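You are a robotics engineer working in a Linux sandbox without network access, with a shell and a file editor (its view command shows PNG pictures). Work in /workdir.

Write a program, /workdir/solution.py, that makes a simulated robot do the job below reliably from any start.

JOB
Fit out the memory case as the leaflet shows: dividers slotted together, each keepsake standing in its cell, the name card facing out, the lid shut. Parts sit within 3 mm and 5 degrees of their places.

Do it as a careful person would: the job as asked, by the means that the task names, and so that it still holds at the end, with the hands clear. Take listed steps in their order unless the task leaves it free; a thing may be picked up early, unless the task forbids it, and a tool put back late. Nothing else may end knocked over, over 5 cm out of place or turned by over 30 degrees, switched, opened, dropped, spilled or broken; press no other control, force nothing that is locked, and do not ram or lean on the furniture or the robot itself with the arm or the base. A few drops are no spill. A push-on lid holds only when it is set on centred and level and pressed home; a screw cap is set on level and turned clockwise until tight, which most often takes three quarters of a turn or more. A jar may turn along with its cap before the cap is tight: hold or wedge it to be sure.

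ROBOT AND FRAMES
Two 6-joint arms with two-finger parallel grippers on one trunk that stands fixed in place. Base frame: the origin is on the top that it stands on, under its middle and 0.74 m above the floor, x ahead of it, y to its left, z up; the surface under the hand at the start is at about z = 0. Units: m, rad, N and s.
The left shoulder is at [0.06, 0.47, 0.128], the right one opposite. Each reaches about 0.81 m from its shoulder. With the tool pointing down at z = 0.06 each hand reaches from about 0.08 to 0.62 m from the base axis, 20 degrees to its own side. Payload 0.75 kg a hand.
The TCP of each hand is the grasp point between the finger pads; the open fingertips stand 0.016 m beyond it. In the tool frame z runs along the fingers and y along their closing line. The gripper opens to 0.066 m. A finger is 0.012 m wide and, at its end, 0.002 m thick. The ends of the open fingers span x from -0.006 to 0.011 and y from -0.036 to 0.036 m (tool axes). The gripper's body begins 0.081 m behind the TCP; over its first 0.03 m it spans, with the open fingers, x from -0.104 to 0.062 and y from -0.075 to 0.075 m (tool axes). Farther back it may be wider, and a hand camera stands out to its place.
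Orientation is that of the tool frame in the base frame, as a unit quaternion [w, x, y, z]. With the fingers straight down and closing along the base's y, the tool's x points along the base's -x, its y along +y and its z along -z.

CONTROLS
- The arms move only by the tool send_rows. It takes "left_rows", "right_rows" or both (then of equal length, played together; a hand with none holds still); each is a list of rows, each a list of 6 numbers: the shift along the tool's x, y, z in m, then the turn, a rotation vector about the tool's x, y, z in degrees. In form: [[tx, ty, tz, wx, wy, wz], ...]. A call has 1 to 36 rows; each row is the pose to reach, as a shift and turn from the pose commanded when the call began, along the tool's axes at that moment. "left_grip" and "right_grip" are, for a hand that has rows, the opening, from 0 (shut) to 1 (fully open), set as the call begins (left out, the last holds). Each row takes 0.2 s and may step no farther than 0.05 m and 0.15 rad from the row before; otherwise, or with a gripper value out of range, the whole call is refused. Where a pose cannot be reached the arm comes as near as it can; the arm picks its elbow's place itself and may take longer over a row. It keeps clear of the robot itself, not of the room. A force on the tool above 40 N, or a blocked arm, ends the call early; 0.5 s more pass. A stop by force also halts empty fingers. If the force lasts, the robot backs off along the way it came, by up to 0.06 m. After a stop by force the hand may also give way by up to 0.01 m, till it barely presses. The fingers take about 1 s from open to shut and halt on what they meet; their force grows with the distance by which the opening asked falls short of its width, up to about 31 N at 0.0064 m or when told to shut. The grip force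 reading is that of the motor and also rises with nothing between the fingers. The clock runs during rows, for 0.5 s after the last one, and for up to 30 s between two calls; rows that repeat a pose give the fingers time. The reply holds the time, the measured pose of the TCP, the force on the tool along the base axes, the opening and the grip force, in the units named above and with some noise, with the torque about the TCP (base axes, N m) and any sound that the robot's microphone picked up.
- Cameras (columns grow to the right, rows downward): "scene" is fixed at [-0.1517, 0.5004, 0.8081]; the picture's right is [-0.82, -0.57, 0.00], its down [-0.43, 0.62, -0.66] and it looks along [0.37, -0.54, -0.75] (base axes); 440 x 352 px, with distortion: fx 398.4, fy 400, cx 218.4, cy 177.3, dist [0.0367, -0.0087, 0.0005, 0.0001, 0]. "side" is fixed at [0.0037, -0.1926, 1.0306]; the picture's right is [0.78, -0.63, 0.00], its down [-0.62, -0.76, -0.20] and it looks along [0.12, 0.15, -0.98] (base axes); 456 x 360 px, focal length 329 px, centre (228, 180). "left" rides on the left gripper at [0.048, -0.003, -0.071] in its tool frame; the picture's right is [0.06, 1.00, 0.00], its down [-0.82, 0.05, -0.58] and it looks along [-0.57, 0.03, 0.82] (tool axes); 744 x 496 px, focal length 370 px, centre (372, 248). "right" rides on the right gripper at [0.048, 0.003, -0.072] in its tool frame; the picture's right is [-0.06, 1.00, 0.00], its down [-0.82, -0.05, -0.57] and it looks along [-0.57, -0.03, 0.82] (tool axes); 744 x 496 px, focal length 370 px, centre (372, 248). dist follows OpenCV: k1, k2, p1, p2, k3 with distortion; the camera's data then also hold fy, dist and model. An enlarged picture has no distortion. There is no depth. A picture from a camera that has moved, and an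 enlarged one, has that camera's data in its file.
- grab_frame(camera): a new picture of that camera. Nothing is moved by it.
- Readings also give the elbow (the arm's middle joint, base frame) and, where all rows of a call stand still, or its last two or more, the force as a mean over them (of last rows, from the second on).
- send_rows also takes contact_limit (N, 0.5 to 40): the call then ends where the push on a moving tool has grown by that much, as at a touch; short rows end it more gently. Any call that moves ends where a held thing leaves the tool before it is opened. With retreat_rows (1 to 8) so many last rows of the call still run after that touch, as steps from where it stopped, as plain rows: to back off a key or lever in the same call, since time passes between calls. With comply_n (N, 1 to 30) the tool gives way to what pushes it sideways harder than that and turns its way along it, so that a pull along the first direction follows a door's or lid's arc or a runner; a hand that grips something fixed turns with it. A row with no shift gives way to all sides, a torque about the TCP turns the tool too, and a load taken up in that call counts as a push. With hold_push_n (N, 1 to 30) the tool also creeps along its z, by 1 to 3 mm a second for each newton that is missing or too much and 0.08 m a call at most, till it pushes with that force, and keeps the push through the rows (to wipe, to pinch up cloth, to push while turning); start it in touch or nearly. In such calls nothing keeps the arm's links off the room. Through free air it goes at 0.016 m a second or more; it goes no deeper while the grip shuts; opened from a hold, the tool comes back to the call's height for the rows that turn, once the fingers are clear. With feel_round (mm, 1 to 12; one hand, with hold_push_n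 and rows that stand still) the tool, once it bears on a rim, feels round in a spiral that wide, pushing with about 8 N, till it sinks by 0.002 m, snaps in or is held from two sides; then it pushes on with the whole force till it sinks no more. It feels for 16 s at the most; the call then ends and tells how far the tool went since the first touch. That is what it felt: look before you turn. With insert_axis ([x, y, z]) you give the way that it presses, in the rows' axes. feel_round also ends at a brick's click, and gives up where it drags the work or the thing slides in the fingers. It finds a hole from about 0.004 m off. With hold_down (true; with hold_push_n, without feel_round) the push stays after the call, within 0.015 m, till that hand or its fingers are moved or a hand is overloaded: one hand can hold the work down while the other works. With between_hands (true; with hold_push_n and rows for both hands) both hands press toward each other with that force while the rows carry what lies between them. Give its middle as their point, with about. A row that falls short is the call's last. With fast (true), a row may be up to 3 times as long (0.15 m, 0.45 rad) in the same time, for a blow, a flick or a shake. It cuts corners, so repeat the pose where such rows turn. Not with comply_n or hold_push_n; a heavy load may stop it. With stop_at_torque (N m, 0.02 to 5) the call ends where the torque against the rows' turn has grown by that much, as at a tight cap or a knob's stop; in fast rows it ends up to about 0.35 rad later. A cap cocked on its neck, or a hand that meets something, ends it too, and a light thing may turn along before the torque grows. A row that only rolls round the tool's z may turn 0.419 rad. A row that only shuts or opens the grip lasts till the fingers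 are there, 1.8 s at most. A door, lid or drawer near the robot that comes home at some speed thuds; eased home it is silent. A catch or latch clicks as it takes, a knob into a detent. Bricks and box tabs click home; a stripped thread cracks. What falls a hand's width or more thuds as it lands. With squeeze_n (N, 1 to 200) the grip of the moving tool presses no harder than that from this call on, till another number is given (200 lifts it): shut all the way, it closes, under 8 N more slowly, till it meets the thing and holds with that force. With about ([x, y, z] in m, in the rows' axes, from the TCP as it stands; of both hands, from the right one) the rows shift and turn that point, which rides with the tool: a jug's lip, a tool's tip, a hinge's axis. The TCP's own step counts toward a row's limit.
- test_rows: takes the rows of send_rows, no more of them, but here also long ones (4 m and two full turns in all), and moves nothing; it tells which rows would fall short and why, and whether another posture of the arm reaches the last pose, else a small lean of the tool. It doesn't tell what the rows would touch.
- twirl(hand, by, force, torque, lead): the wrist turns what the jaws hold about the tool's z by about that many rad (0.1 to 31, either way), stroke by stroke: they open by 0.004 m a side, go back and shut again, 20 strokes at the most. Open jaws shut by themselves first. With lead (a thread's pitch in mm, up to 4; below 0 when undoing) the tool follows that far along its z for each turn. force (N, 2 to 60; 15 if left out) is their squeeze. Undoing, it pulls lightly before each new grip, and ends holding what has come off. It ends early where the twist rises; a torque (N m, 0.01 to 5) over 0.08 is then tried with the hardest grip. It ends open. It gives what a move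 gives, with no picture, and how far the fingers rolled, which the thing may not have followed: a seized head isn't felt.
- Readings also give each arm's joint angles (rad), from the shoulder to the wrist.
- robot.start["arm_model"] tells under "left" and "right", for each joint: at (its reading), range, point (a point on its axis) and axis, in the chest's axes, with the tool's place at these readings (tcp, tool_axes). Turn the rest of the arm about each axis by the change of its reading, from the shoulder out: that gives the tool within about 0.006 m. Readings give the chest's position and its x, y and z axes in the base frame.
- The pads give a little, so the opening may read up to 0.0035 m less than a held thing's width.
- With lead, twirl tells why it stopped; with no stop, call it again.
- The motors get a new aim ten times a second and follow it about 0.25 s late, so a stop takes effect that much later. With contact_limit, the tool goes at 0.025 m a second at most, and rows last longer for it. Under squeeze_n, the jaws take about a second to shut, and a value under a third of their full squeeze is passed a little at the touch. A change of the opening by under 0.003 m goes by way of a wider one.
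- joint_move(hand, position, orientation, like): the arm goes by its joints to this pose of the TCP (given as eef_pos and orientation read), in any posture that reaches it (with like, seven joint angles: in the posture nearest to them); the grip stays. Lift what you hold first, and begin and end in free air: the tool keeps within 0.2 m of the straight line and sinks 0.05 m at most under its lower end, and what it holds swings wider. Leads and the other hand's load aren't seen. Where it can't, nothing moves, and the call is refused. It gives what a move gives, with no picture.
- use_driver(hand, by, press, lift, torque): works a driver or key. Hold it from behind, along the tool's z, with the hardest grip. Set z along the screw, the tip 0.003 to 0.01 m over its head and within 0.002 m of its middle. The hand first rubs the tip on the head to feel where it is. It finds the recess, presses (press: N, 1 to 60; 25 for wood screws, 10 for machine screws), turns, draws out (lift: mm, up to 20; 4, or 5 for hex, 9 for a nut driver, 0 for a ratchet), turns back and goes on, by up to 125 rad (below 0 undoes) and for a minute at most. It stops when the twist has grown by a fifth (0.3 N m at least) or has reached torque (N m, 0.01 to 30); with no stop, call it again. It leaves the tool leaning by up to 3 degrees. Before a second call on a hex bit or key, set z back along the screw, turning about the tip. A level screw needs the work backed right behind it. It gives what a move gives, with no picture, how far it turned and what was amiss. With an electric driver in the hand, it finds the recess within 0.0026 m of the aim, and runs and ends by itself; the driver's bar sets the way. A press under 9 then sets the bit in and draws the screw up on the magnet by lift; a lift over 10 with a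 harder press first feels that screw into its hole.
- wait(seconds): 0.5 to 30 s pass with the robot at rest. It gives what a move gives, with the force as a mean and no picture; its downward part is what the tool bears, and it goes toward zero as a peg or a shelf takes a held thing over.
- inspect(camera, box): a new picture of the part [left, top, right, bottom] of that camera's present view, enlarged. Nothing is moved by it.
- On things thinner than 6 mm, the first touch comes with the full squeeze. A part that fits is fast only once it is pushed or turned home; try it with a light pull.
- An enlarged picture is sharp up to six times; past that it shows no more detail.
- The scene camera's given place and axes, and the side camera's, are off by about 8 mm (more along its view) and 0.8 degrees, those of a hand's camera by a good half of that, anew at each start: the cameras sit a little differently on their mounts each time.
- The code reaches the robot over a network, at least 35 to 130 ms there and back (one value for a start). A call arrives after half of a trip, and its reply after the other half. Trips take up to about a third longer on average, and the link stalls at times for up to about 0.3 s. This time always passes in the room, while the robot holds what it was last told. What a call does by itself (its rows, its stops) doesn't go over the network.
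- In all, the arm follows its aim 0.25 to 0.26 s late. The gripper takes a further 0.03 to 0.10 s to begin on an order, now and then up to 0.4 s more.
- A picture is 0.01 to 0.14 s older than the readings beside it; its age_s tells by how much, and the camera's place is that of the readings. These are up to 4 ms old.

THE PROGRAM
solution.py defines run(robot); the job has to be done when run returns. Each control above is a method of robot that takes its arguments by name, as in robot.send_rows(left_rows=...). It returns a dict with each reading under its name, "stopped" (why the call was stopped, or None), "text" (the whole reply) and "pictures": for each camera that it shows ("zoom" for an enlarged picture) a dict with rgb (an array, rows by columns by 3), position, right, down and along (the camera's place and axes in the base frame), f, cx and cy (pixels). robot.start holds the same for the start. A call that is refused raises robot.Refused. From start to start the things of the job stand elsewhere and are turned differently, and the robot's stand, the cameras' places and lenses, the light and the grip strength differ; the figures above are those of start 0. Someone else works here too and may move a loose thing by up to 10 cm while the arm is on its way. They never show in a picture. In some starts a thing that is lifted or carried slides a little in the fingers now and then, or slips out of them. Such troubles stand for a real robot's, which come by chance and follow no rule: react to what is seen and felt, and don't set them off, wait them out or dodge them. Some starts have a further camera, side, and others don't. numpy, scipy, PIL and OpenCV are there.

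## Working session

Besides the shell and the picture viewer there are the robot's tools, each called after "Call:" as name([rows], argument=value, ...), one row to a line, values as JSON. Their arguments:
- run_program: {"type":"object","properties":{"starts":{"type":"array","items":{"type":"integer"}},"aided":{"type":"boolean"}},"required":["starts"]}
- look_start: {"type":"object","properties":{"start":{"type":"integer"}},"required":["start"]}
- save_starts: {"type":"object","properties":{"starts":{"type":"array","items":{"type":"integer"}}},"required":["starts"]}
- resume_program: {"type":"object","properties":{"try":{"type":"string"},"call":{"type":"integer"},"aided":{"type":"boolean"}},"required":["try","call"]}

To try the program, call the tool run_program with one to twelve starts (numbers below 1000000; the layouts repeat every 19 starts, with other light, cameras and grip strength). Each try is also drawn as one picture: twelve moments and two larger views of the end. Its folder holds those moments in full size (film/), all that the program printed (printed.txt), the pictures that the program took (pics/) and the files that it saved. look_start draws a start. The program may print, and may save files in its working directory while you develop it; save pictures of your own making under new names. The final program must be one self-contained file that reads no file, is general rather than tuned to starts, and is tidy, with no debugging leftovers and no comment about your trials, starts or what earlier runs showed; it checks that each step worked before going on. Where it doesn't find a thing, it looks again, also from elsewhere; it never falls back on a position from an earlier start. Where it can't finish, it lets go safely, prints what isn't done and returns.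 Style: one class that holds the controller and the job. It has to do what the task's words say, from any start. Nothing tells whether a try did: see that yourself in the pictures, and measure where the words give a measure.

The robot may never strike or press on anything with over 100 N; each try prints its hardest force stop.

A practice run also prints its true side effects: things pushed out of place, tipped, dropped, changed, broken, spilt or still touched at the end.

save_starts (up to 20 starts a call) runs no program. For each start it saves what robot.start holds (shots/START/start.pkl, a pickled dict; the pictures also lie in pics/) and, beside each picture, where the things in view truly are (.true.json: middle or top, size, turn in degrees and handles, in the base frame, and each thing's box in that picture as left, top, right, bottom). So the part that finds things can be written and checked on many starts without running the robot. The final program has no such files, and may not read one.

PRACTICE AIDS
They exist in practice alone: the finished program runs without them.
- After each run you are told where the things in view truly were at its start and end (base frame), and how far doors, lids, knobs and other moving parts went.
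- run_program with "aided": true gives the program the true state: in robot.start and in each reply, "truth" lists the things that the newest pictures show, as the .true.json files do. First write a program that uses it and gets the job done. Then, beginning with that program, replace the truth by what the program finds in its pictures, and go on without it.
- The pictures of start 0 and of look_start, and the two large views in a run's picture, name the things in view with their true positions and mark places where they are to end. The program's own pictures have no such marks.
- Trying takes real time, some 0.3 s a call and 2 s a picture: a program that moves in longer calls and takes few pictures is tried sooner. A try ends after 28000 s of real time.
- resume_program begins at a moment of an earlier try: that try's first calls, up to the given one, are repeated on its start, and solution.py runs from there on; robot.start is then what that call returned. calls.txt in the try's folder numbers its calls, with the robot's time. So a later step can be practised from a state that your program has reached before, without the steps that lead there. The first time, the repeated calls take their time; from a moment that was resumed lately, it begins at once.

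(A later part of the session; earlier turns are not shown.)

View /workdir/tmp/a.png

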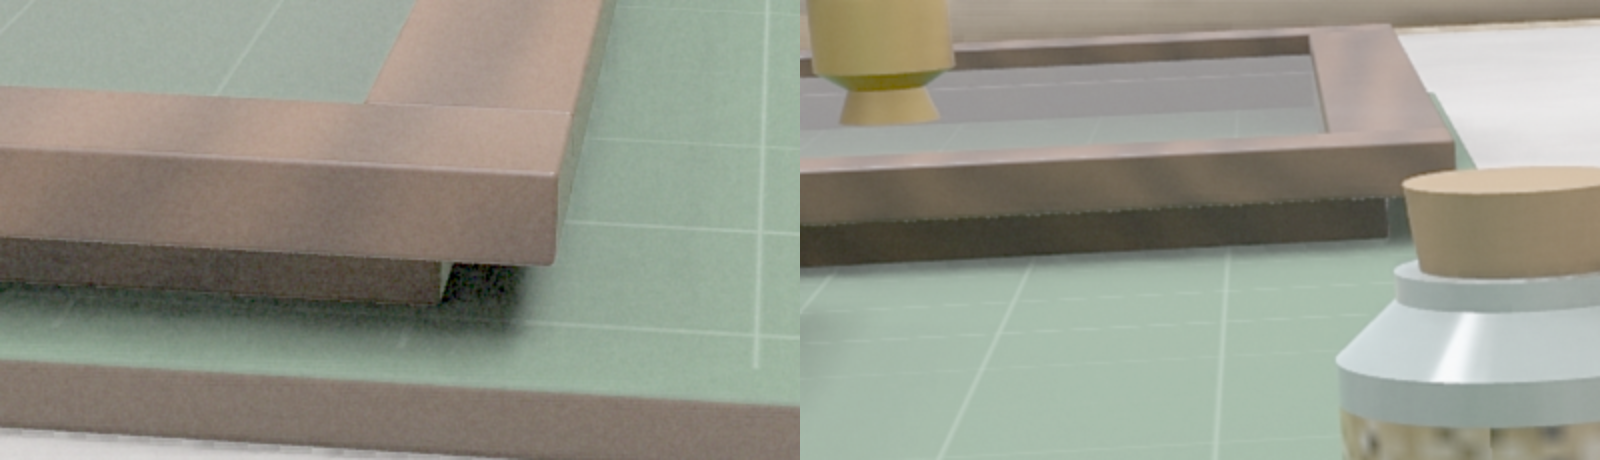

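```bash
cd /workdir; ls; wc -l src/*.py; cat src/10_head.py src/20_models.py
```

```text
build.py
pics
runs
shots
solution.py
src
start0
tmp
   92 src/10_head.py
  101 src/20_models.py
  297 src/30_arms.py
  333 src/40_vision.py
  169 src/50_parts.py
    3 src/90_tail.py
  995 total
"""Fit out the memory case: dividers, keepsakes, name card and lid, in the leaflet's order.

Every picture is matched against a model of the board and its parts. That gives the true
pose of each hand (the motors' readings are off by millimetres) and of each part. While one
hand sets a tight part in, the other watches it. Poses are 4 x 4 matrices in the base frame;
a small change of a pose is a 6-vector: a shift of its origin and a turn about that origin.
"""
from types import SimpleNamespace as NS

import cv2
import numpy as np
from scipy.linalg import block_diag
from scipy.ndimage import gaussian_filter1d
from scipy.spatial.transform import Rotation

MM = 0.001
DEG = np.pi / 180
HANDS = ("left", "right")
OTHER = {"left": "right", "right": "left"}


class Trouble(Exception):
    """A step did not work out."""


# ---------------------------------------------------------------- poses

def pose(p=(0, 0, 0), R=np.eye(3)):
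    T = np.eye(4)
    T[:3, :3], T[:3, 3] = R, p
    return T


def inv(T):
    return pose(-T[:3, :3].T @ T[:3, 3], T[:3, :3].T)


def apply(T, P):
    return np.asarray(P) @ T[:3, :3].T + T[:3, 3]


def rot(w):
    return cv2.Rodrigues(np.array(w, float))[0]


def turn(w):
    return pose(R=rot(w))


def at(x, y, z, yaw=0):
    """A level pose, from millimetres and degrees."""
    return pose(np.array([x, y, z]) * MM, rot([0, 0, yaw * DEG]))


def nudge(T, d, about=None):
    c = T[:3, 3] if about is None else about
    R = rot(d[3:])
    return pose(c + R @ (T[:3, 3] - c) + d[:3], R @ T[:3, :3])


def raised(T, dz):
    return pose((0, 0, dz)) @ T


def delta(A, B):
    """The change that takes pose B to pose A."""
    return np.r_[A[:3, 3] - B[:3, 3], Rotation.from_matrix(A[:3, :3] @ B[:3, :3].T).as_rotvec()]


def lever(r):
    """Carries a change of pose over to the point that lies r from its origin."""
    A = np.eye(6)
    A[:3, 3:] = np.cross(r, np.eye(3))
    return A


def spread(shift, angle, axes=np.eye(4)):
    """A covariance of a pose, from millimetres and degrees along the axes of a pose."""
    root = block_diag(axes[:3, :3], axes[:3, :3]) * np.r_[np.ones(3) * shift * MM, np.ones(3) * angle * DEG]
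    return root @ root.T


def heading(T):
    return np.arctan2(T[1, 0], T[0, 0])


def tool(p, yaw, pitch=0, roll=0):
    """Fingers down, the camera looking towards yaw; pitch swings the fingers that way (degrees)."""
    R = Rotation.from_euler("ZYX", [yaw, -pitch, roll], degrees=True).as_matrix()
    return pose(p, R @ np.diag([-1.0, 1, -1]))


# ---------------------------------------------------------------- models, in millimetres

TABLE, MAT, WALNUT, LINING = (190, 186, 182), (72, 112, 72), (105, 74, 58), (190, 182, 160)
BEECH, PLY, TEAL, PAPER, BRASS = (165, 135, 100), (195, 165, 120), (88, 155, 158), (235, 235, 235), (190, 140, 45)
MAT_X, MAT_Y, MAT_Z = (-114.8, 184.3), (-374.5, 384.6), 6.0
FLOOR_Z, RIM_Z = 11.3, 49.8
SIGNS = (-1, 1)


def shape(boxes, lines=(), printed=False):
    """Boxes (colour, x, y, z ranges) and pale ruled lines, with points along all their edges."""
    lo = np.array([[min(r) for r in b[1:]] for b in boxes]) * MM
    hi = np.array([[max(r) for r in b[1:]] for b in boxes]) * MM
    edges = [(np.array(a) * MM, np.array(b) * MM, np.zeros((2, 3))) for a, b in lines]
    for corners in np.stack([lo, hi], 1)[(hi - lo).max(1) < 1]:
        for k, i, j in ((0, 1, 2), (1, 2, 0), (2, 0, 1)):
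            for u, v in ((0, 0), (0, 1), (1, 0), (1, 1)):
                a = corners[0].copy()
                a[i], a[j] = corners[u, i], corners[v, j]
                b = a.copy()
                b[k] = corners[1, k]
                if b[k] - a[k] > 4.5 * MM:
                    edges.append((a, b, np.eye(3)[[i, j]] * [[2 * u - 1], [2 * v - 1]]))
    line = np.unique([np.where(a == b, a, 9) for a, b, _ in edges], axis=0, return_inverse=True)[1].ravel()
    count = [max(int(np.linalg.norm(b - a) / MM), 3) for a, b, _ in edges]
    edge = np.repeat(np.arange(len(edges)), count)
    step = np.array([(b - a) / n for (a, b, _), n in zip(edges, count)])[edge]
    points = np.array([e[0] for e in edges])[edge] + step * np.concatenate([np.arange(n) + 0.5 for n in count])[:, None]
    return NS(lo=lo, hi=hi, colour=np.array([b[0] for b in boxes], float), points=points, step=step,
              edge=line[edge], faces=np.array([e[2] for e in edges])[edge], ruled=edge < len(lines), printed=printed)


def board_shape():
    """The mat with its stops and stands. The origin is on the table, under the case's middle."""
    boxes = [(TABLE, (-2000, 2000), (-2000, 2000), (-10, 0)), (MAT, MAT_X, MAT_Y, (0, MAT_Z))]
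    for s in SIGNS:
        for t in SIGNS:
            boxes += [(BEECH, (t * 85, t * 90), (s * 87, s * 120), (6, 13.7)),
                      (BEECH, (t * 57, t * 90), (s * 115, s * 120), (6, 13.7))]
        boxes += [(BEECH, (x + s * 2.6, x + s * 7.5), (y - 10, y + 10), (6, 17.7))
                  for x in (-80, -33) for y in (190.1, 330.1, -175, -285)]
        boxes += [(BEECH, (20 + s * 1.6, 20 + s * 6.5), (-205, -185), (6, 17.7))]
    lines = [((x, -368, 6), (x, 378, 6)) for x in -107.16 + 25.4 * np.arange(12)]
    lines += [((-108, y, 6), (178, y, 6)) for y in -364.35 + 25.4 * np.arange(30)]
    return shape(boxes, lines)


def case_shape():
    boxes = [(LINING, (-76.1, 76.1), (-106.1, 106.1), (6, FLOOR_Z)),
             (BRASS, (-89.3, -83.9), (-26.5, 26.5), (10.3, 11.2)), (BRASS, (-89.3, -87.5), (-26.5, 26.5), (10.3, 14.8))]
    for s in SIGNS:
        boxes += [(WALNUT, (s * 76.1, s * 83.9), (-114, 114), (6, RIM_Z)),
                  (WALNUT, (-83.9, 83.9), (s * 106.1, s * 114), (6, RIM_Z)),
                  (BRASS, (-89.3, -83.9), (s * 26.5, s * 29.1), (10.3, 31.9)),
                  (BRASS, (-89.3, -87.5), (s * 21.4, s * 26.5), (10.3, 31.9))]
        boxes += [(WALNUT, (x + t * 2.7, x + t * 6.4), (s * 101.2, s * 106.1), (FLOOR_Z, 36.6))
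                  for x in (-26, 26) for t in SIGNS]
    return shape(boxes)


def divider_shape(colour, half, slot, side):
    """A strip along y, about its middle, with two slots in its upper (side 1) or lower half."""
    spans = (-half, -slot - 2.4), (-slot + 2.4, slot - 2.4), (slot + 2.4, half)
    return shape([(colour, (-2, 2), (-half, half), (-15 * side, 0))]
                 + [(colour, (-2, 2), y, (0, 15 * side)) for y in spans])


def lid_shape():
    """The lid's frame. The origin is in the middle of its underside."""
    return shape([(WALNUT, (s * 68, s * 84), (-114, 114), (5, 13.2)) for s in SIGNS]
                 + [(WALNUT, (-84, 84), (s * 98, s * 114), (5, 13.2)) for s in SIGNS])


# Flat parts: their shape, where they wait on the board and where they belong in the case.
LONG, SHORT = divider_shape(PLY, 105.4, 36, 1), divider_shape(TEAL, 75.4, 26, -1)
CARD = shape([(PAPER, (-1, 1), (-25, 25), (-16, 16))], printed=True)
PARTS = {
    "far long divider": (LONG, at(-33, 260.1, 21), at(26, 0, FLOOR_Z + 15)),
    "near long divider": (LONG, at(-80, 260.1, 21), at(-26, 0, FLOOR_Z + 15)),
    "left short divider": (SHORT, at(-33, -230, 21), at(0, 36, FLOOR_Z + 15, 90)),
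    "right short divider": (SHORT, at(-80, -230, 21), at(0, -36, FLOOR_Z + 15, 90)),
    "name card": (CARD, at(20, -195, 22), at(-85.7, 0, FLOOR_Z + 16)),
}

# A finger's outline as its camera sees it (tool frame, y outwards from the pad), and the camera's mount.
FINGER = np.array([[-18.63, 4.62, -33.88], [-0.81, -0.39, 14.96], [6.36, -0.33, 15.06],
                   [8.72, 1.09, 16.11], [14.78, 14.1, -13.88]]) * MM
MOUNT = {"left": pose((0.04745, -0.00266, -0.07186), rot([-0.48989, -0.46196, 1.45888])),
         "right": pose((0.04744, 0.00277, -0.07101), rot([-0.46912, -0.49831, 1.57474]))}
FULL_OPEN = 0.066
# Balls (x, y, z, radius) along a finger's corners and round the rest of the gripper, in the tool frame.
FINGER_HULL = np.vstack([np.linspace(tip, root, 9) for tip, root in (
    ([0, 1, 14, 1], [-26, 8, -52, 1]), ([0, 1, 14, 1], [-26, 29, -52, 1]), ([4, 1, 14, 1], [0, 29, -52, 1]),
    ([8, 1, 14, 1], [26, 8, -52, 1]), ([8, 1, 14, 1], [26, 29, -52, 1]))]) * MM
GRIPPER_HULL = np.array([[0, y, -88, 28] for y in (-56, -20, 20, 56)]
                        + [[-86, 0, -118, 34], [-50, 0, -122, 20], [55, 0, -82, 14], [0, 0, -140, 40]]) * MM
# The leaflet's stand leans back from just behind the board.
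LEAFLET = at(207, 8, 0) @ turn([0, 30 * DEG, 0])
LEAFLET_BOX = np.array([[[0, -208, 0]], [[150, 208, 320]]]) * MM
```

```bash
cd /workdir; cat src/30_arms.py
```

```text
class MemoryCaseJob:
    """The controller and the job."""

    def __init__(self, robot):
        self.robot = robot
        self.now = robot.start
        self.random = np.random.default_rng(0)
        self.arms = {hand: self.make_arm(hand) for hand in HANDS}
        self.bodies = {}

    # ------------------------------------------------------------ kinematics

    def make_arm(self, hand):
        start, joints = self.robot.start, [0, 1, 3, 4, 5, 6]
        model, chest = start["arm_model"][hand], np.array(start["chest position"])
        axis = np.array(model["axis"])[joints]
        tcp = pose(model["tcp"] + chest, Rotation.from_matrix(np.transpose(model["tool_axes"])).as_matrix())
        return NS(zero=np.array(model["at"])[joints], range=np.array(model["range"])[joints], joints=joints,
                  point=np.array(model["point"])[joints] + chest, axis=axis / np.linalg.norm(axis, axis=1)[:, None],
                  tcp=tcp, aim=tcp, grip=1.0, fixes=[], gain=None, held=None, mount=MOUNT[hand],
                  sag=np.array([0, -7, 2, 0, 0, 0]) * 1e-3, stick=np.array([5, 11, 6, 1.5, 1.5, 3.5]) * 1e-3,
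                  given_mount=inv(tcp) @ self.make_view(hand, start["pictures"][hand]).given)

    def forward(self, hand, q):
        """The tool's pose at joint angles q, and its Jacobian."""
        arm, R, p = self.arms[hand], np.eye(3), np.zeros(3)
        axes, points = np.zeros((6, 3)), np.zeros((6, 3))
        for i in range(6):
            axes[i], points[i] = R @ arm.axis[i], R @ arm.point[i] + p
            R = R @ rot(arm.axis[i] * (q[i] - arm.zero[i]))
            p = points[i] - R @ arm.point[i]
        T = pose(p, R) @ arm.tcp
        return T, np.vstack([np.cross(axes, T[:3, 3] - points).T, axes.T])

    def inverse(self, hand, T, q=None):
        """Joint angles that give the pose T, or None."""
        arm = self.arms[hand]
        if q is None:
            a, b = (P[:2, 3] - arm.point[0, :2] for P in (T, arm.tcp))
            swing = np.angle(complex(*a) / complex(*b))
            q = [arm.zero[0] + arm.axis[0, 2] * swing, 0.3, 1.3, 0, 1.55, 0]
        q = np.array(q, float)
        for _ in range(25):
            reached, J = self.forward(hand, q)
            error = delta(T, reached)
            if np.abs(error).max() < 1e-5:
                q[5] = np.angle(np.exp(1j * q[5]))
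                return q
            step = np.linalg.solve(J.T @ J + 1e-5 * np.eye(6), J.T @ error)
            q += step * min(1, 0.6 / np.abs(step[:5]).max())
        return None

    def posture(self, hand, goal):
        """Joint angles for a true pose, if they leave room for corrections; else None."""
        arm = self.arms[hand]
        q = self.inverse(hand, goal)
        if q is not None:
            q = self.inverse(hand, nudge(goal, -self.misreading(hand, q)[0]), q)
        margin = np.array([0.1, 0.04, 0.22, 1.5, 0.06, 0.1])
        if q is None or (q < arm.range[:, 0] + margin).any() or (q > arm.range[:, 1] - margin).any() or q[4] < 0.2:
            return None
        return q

    def reading(self, hand):
        """The tool's pose and the joint angles as the motors read them."""
        w, x, y, z = self.now[hand + "_orientation"]
        T = pose(self.now[hand + "_eef_pos"], Rotation.from_quat([x, y, z, w]).as_matrix())
        q = np.array(self.now[hand + "_joint angles"])[self.arms[hand].joints]
        reached, J = self.forward(hand, q)
        A = J / np.repeat([0.1 * MM, 0.0006], 3)[:, None]
        b = delta(T, reached) / np.repeat([0.1 * MM, 0.0006], 3)
        q = q + np.linalg.solve(A.T @ A + np.eye(6) / 0.0006 ** 2, A.T @ b)
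        return self.forward(hand, q)[0], q

    # ------------------------------------------------------------ true pose against read pose

    @staticmethod
    def kinship(A, B):
        """Prior covariance of the reading's error between two lists of postures."""
        apart = (((np.array([a.q for a in A])[:, None] - [b.q for b in B]) * [0.6, 1, 1, 1, 1, 0.15]) ** 2).sum(2)
        joint = (np.array([15, 30, 30, 20, 30, 20]) ** 2
                 + np.array([3, 12, 12, 6, 10, 3]) ** 2 * np.exp(-apart / 2 / 1.0 ** 2)[..., None]
                 + np.array([0.7, 1, 1, 1.5, 1.5, 1.5]) ** 2 * np.exp(-np.sqrt(apart) / 0.15)[..., None]) * 1e-6
        K = np.einsum("aik,abk,bjk->aibj", [a.J for a in A], joint, [b.J for b in B], optimize=True)
        K += np.einsum("aik,kl,bjl->aibj", [a.base for a in A], spread(15, 1.2), [b.base for b in B], optimize=True)
        return K.reshape(6 * len(A), 6 * len(B))

    def station(self, hand, q):
        T, J = self.forward(hand, q)
        return NS(q=q, J=J, base=lever(T[:3, 3] - self.arms[hand].point[0]))

    def misreading(self, hand, q, doubt=False):
        """The change from the read to the true pose at q (a Gaussian process over the camera's fixes)."""
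        arm, here = self.arms[hand], [self.station(hand, q)]
        if not arm.fixes:
            return np.zeros(6), self.kinship(here, here)
        K = self.kinship(here, arm.fixes)
        return K @ arm.weights, self.kinship(here, here) - K @ arm.gain @ K.T + spread(0.1, 0.03) if doubt else None

    def learn(self, hand, q, error, covariance):
        arm, fix = self.arms[hand], self.station(hand, q)
        fix.error, fix.covariance = error, covariance + spread(0.1, 0.03)
        arm.fixes = [f for f in arm.fixes if np.abs(f.q - q).max() > 0.01][-90:] + [fix]
        arm.gain = np.linalg.inv(self.kinship(arm.fixes, arm.fixes) + block_diag(*[f.covariance for f in arm.fixes]))
        arm.weights = arm.gain @ np.concatenate([f.error for f in arm.fixes])

    def where(self, hand):
        """The tool's true pose."""
        T, q = self.reading(hand)
        return nudge(T, self.misreading(hand, q)[0])

    def to_read(self, hand, goal):
        """What the motors read when the tool truly is at goal."""
        T, q = goal, None
        for _ in range(2):
            q = self.inverse(hand, T, q)
            if q is None:
                raise Trouble(f"the {hand} hand cannot reach there")
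            T = nudge(goal, -self.misreading(hand, q)[0])
        return T

    # ------------------------------------------------------------ motion

    def play(self, hand, aims, **options):
        """Runs commanded poses, one a row. False if the arm stopped short."""
        arm = self.arms[hand]
        for first in range(0, len(aims), 36):
            steps = [delta(inv(arm.aim) @ T, np.eye(4)) for T in aims[first:first + 36]]
            rows = [np.r_[d[:3], d[3:] / DEG].tolist() for d in steps]
            self.now = self.robot.send_rows(**{hand + "_rows": rows}, **options)
            short = bool(self.now["stopped"]) or "out of reach" in self.now["text"]
            arm.aim = self.reading(hand)[0] if short else aims[first:first + 36][-1]
            if arm.held:
                self.bodies[arm.held].T = self.where(hand) @ self.bodies[arm.held].grasp
            if short:
                return False
        return True

    def route(self, hand, goals, speed):
        """Joint angles along straight lines through true poses, easing in and out; speed is in m a row."""
        a, qa = self.reading(hand)
        path = [qa]
        for goal in goals:
            b = self.to_read(hand, goal)
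            qb = self.inverse(hand, b)
            count = int(max(np.linalg.norm(b[:3, 3] - a[:3, 3]) / speed, np.abs(qb - qa)[[0, 5]].max() / 0.16,
                            np.linalg.norm(delta(b, a)[3:]) / 0.1)) + 1
            share = np.arange(1, count + 1) / count
            for s in share - 0.25 * np.sin(2 * np.pi * share) / (2 * np.pi):
                between = pose(a[:3, 3] + s * (b[:3, 3] - a[:3, 3]), self.forward(hand, qa + s * (qb - qa))[0][:3, :3])
                q = self.inverse(hand, between, path[-1])
                path.append(qa + s * (qb - qa) if q is None else q)
            a, qa = b, qb

    def follow(self, hand, path, free=True, **options):
        """Leads the joints along a path, aiming ahead of each by its friction; in free air, learns that friction."""
        arm, aims = self.arms[hand], []
        way = np.clip(np.diff(path, axis=0) / 0.0015, -1, 1)
        lead = path[1:] + arm.sag + way * arm.stick
        for q in lead:
            last = aims[-1] if aims else arm.aim
            d = delta(self.forward(hand, q)[0], last)
            count = int(max(np.linalg.norm(d[:3]) / 0.049, np.linalg.norm(d[3:]) / 0.148)) + 1
            aims += [nudge(last, d * (i + 1) / count) for i in range(count)]
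        done = self.play(hand, aims, **options)
        if done and free:
            miss = np.clip(path[-1] - self.reading(hand)[1], -0.012, 0.012)
            arm.sag = arm.sag + (0.45 if len(path) > 3 else 0.25) * miss
            arm.stick = np.clip(arm.stick + 0.12 * way[-1] * miss, 0.0005, 0.02)
        return done

    def move(self, hand, *goals, speed=0.034, **options):
        return self.follow(hand, self.route(hand, goals, speed), **options)

    def settle(self, hand, goal, within=0.7 * MM, tries=5):
        """Corrects in small steps until the tool is at goal."""
        for _ in range(tries):
            error = delta(goal, self.where(hand)) * [1, 1, 0.6, 0.04, 0.04, 0.04]
            if np.linalg.norm(error) < within:
                break
            self.move(hand, goal)

    def set_grip(self, hand, width, **options):
        arm = self.arms[hand]
        arm.grip = float(np.clip(width / FULL_OPEN, 0, 1))
        self.play(hand, [arm.aim], **{hand + "_grip": arm.grip}, **options)
        return self.now[hand + "_opening"]

    # ------------------------------------------------------------ keeping clear

    def hull(self, hand, T, q, width):
        """Balls (x, y, z, radius) that stand for the fingers, the gripper and the forearm."""
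        arm = self.arms[hand]
        fingers = np.vstack([(FINGER_HULL + [0, width / 2, 0, 0]) * [1, s, 1, 1] for s in SIGNS])
        balls = np.vstack([fingers, GRIPPER_HULL])
        elbow = arm.point[2]
        for i in (1, 0):
            elbow = rot(arm.axis[i] * (q[i] - arm.zero[i])) @ (elbow - arm.point[i]) + arm.point[i]
        forearm = np.linspace(apply(T, [0, 0, -0.2]), elbow, 7)
        return np.vstack([np.c_[apply(T, balls[:, :3]), balls[:, 3]], np.c_[forearm, np.full(7, 0.045)]])

    def room(self, balls, ignore=()):
        """The least distance from the balls to the things on the table, the leaflet and the robot's feet."""
        P, radius = balls[:, :3], balls[:, 3]

        def to_boxes(T, lo, hi):
            out = np.abs(apply(inv(T), P)[:, None] - (lo + hi) / 2) - (hi - lo) / 2
            return (np.linalg.norm(np.maximum(out, 0), axis=2) + np.minimum(out.max(2), 0)).min(1)

        def to_drum(centre, r, top):
            return np.maximum(np.linalg.norm(P[:, :2] - centre, axis=1) - r, P[:, 2] - top)
        gaps = [to_boxes(body.T, body.shape.lo, body.shape.hi) for name, body in self.bodies.items() if name not in ignore]
        gaps.append(to_boxes(self.bodies["board"].T @ LEAFLET, *LEAFLET_BOX) - 8 * MM)
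        gaps += [to_drum([0, 0], 0.053, 0.09), to_drum(np.outer(P[:, 2] - 0.07, [-0.3, 0]), 0.035, 1)]
        for arm in self.arms.values():
            gaps += [to_drum(arm.point[0, :2], 0.115, 0.025), to_drum(arm.point[0, :2], 0.078, 0.16)]
        return (np.min(gaps, 0) - radius).min()

    def apart(self, balls, others):
        return (np.linalg.norm(balls[:, None, :3] - others[:, :3], axis=2) - balls[:, 3:] - others[:, 3]).min()

    def present_hull(self, hand):
        return self.hull(hand, self.where(hand), self.reading(hand)[1], self.now[hand + "_opening"])

    def travel(self, hand, goal, height=0.10, speed=0.034):
        """Goes up to a safe height, across by the clearest of a few ways, and down to goal."""
        arm, here = self.arms[hand], self.where(hand)
        other, width = self.present_hull(OTHER[hand]), self.now[hand + "_opening"]
        first, last = ([raised(T, height - T[2, 3])] * int(T[2, 3] < height - 0.004) for T in (here, goal))
        if np.linalg.norm(goal[:2, 3] - here[:2, 3]) < 0.012 and np.linalg.norm(delta(goal, here)[3:]) < 0.2:
            first = last = []
        a, b = ([here] + first)[-1], (last + [goal])[0]
        half = self.forward(hand, (self.reading(hand)[1] + self.inverse(hand, self.to_read(hand, b))) / 2)[0]
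        middle = (a[:3, 3] + b[:3, 3]) / 2
        front = np.r_[self.bodies["board"].T[0, 3], middle[1:]]
        best = None
        for via in (None, half[:3, 3], front, front + [0, 0, 0.06], front + [0.07, 0, 0.03], middle + [0, 0, 0.1]):
            try:
                path = self.route(hand, first + ([] if via is None else [pose(via, half[:3, :3])]) + last + [goal], speed)
            except Trouble:
                continue
            gap = 0.02 if ((path > arm.range[:, 0]) & (path < arm.range[:, 1])).all() else -1
            for q in path[1:-1]:
                T = nudge(self.forward(hand, q)[0], self.misreading(hand, q)[0])
                if min(np.linalg.norm(T[:2, 3] - end[:2, 3]) for end in (here, goal)) > 0.012:
                    balls = self.hull(hand, T, q, width)
                    gap = min(gap, self.room(balls, [arm.held]), self.apart(balls, other) - 0.01)
            if best is None or gap > best[0] + 0.002:
                best = gap, path
            if gap > 0.008:
                break
        if best is None or best[0] < -0.008 or not self.follow(hand, best[1]):
            raise Trouble(f"the {hand} hand has no clear way")

    def park(self, hand):
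        """Puts the hand aside, in front of its own shoulder."""
        goal = tool(self.arms[hand].point[0] * [1, 0.96, 0] + [0.25, 0, 0.2], 0)
        if np.linalg.norm(self.where(hand)[:3, 3] - goal[:3, 3]) > 0.03:
            self.travel(hand, goal)

    def viewpoint(self, hand, target, bearing, distance, height, rise=8):
        """The tool pose from which the camera sees target that many degrees beyond its picture's middle."""
        T = tool((0, 0, 0), bearing, np.arctan2(distance, height) / DEG - 35 - rise)
        camera = target + [-distance * np.cos(bearing * DEG), -distance * np.sin(bearing * DEG), height]
        return pose(camera - apply(T, self.arms[hand].mount[:3, 3]), T[:3, :3])

    def bearing(self, hand, point):
        """The direction from the hand's shoulder to a point, in degrees."""
        return np.angle(complex(*(point[:2] - self.arms[hand].point[0, :2])), deg=True)

    def vantage(self, hand, points, avoid, face=(0, 0, 0)):
        """A pose from which this hand sees the points between its fingers while the other hand fills the hulls in avoid.

        It looks as squarely as it can onto a face with the given normal.
        """
        view = self.make_view(hand, self.robot.start["pictures"][hand])
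        blocked = cv2.dilate(self.finger_pixels(view, FULL_OPEN), np.ones((31, 31), np.uint8))
        target, options = points.mean(0), []
        natural = self.bearing(hand, target) * 0.8
        for bearing in natural + np.arange(-50, 51, 10):
            for distance in np.arange(0.18, 0.4, 0.02):
                for height in (0.12, 0.15, 0.19, 0.23):
                    sight = np.array([distance * np.cos(bearing * DEG), distance * np.sin(bearing * DEG), -height])
                    length = np.linalg.norm(sight)
                    cost = length + abs(bearing - natural) / 700 - 0.4 * min(abs(sight @ face) / length, 0.65)
                    options.append((cost, bearing, distance, height))
        for _, bearing, distance, height in sorted(options):
            T = self.viewpoint(hand, target, bearing, distance, height, rise=4)
            if self.read_at(blocked, self.project(view, points, T @ self.arms[hand].mount)[0][None], 1).any():
                continue
            q = self.posture(hand, T)
            if q is not None:
                balls = self.hull(hand, T, q, FULL_OPEN)
                if self.room(balls) > 0.015 and self.apart(balls, np.vstack(avoid)) > 0.035:
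                    return T
        raise Trouble(f"the {hand} hand finds no place to watch from")
```

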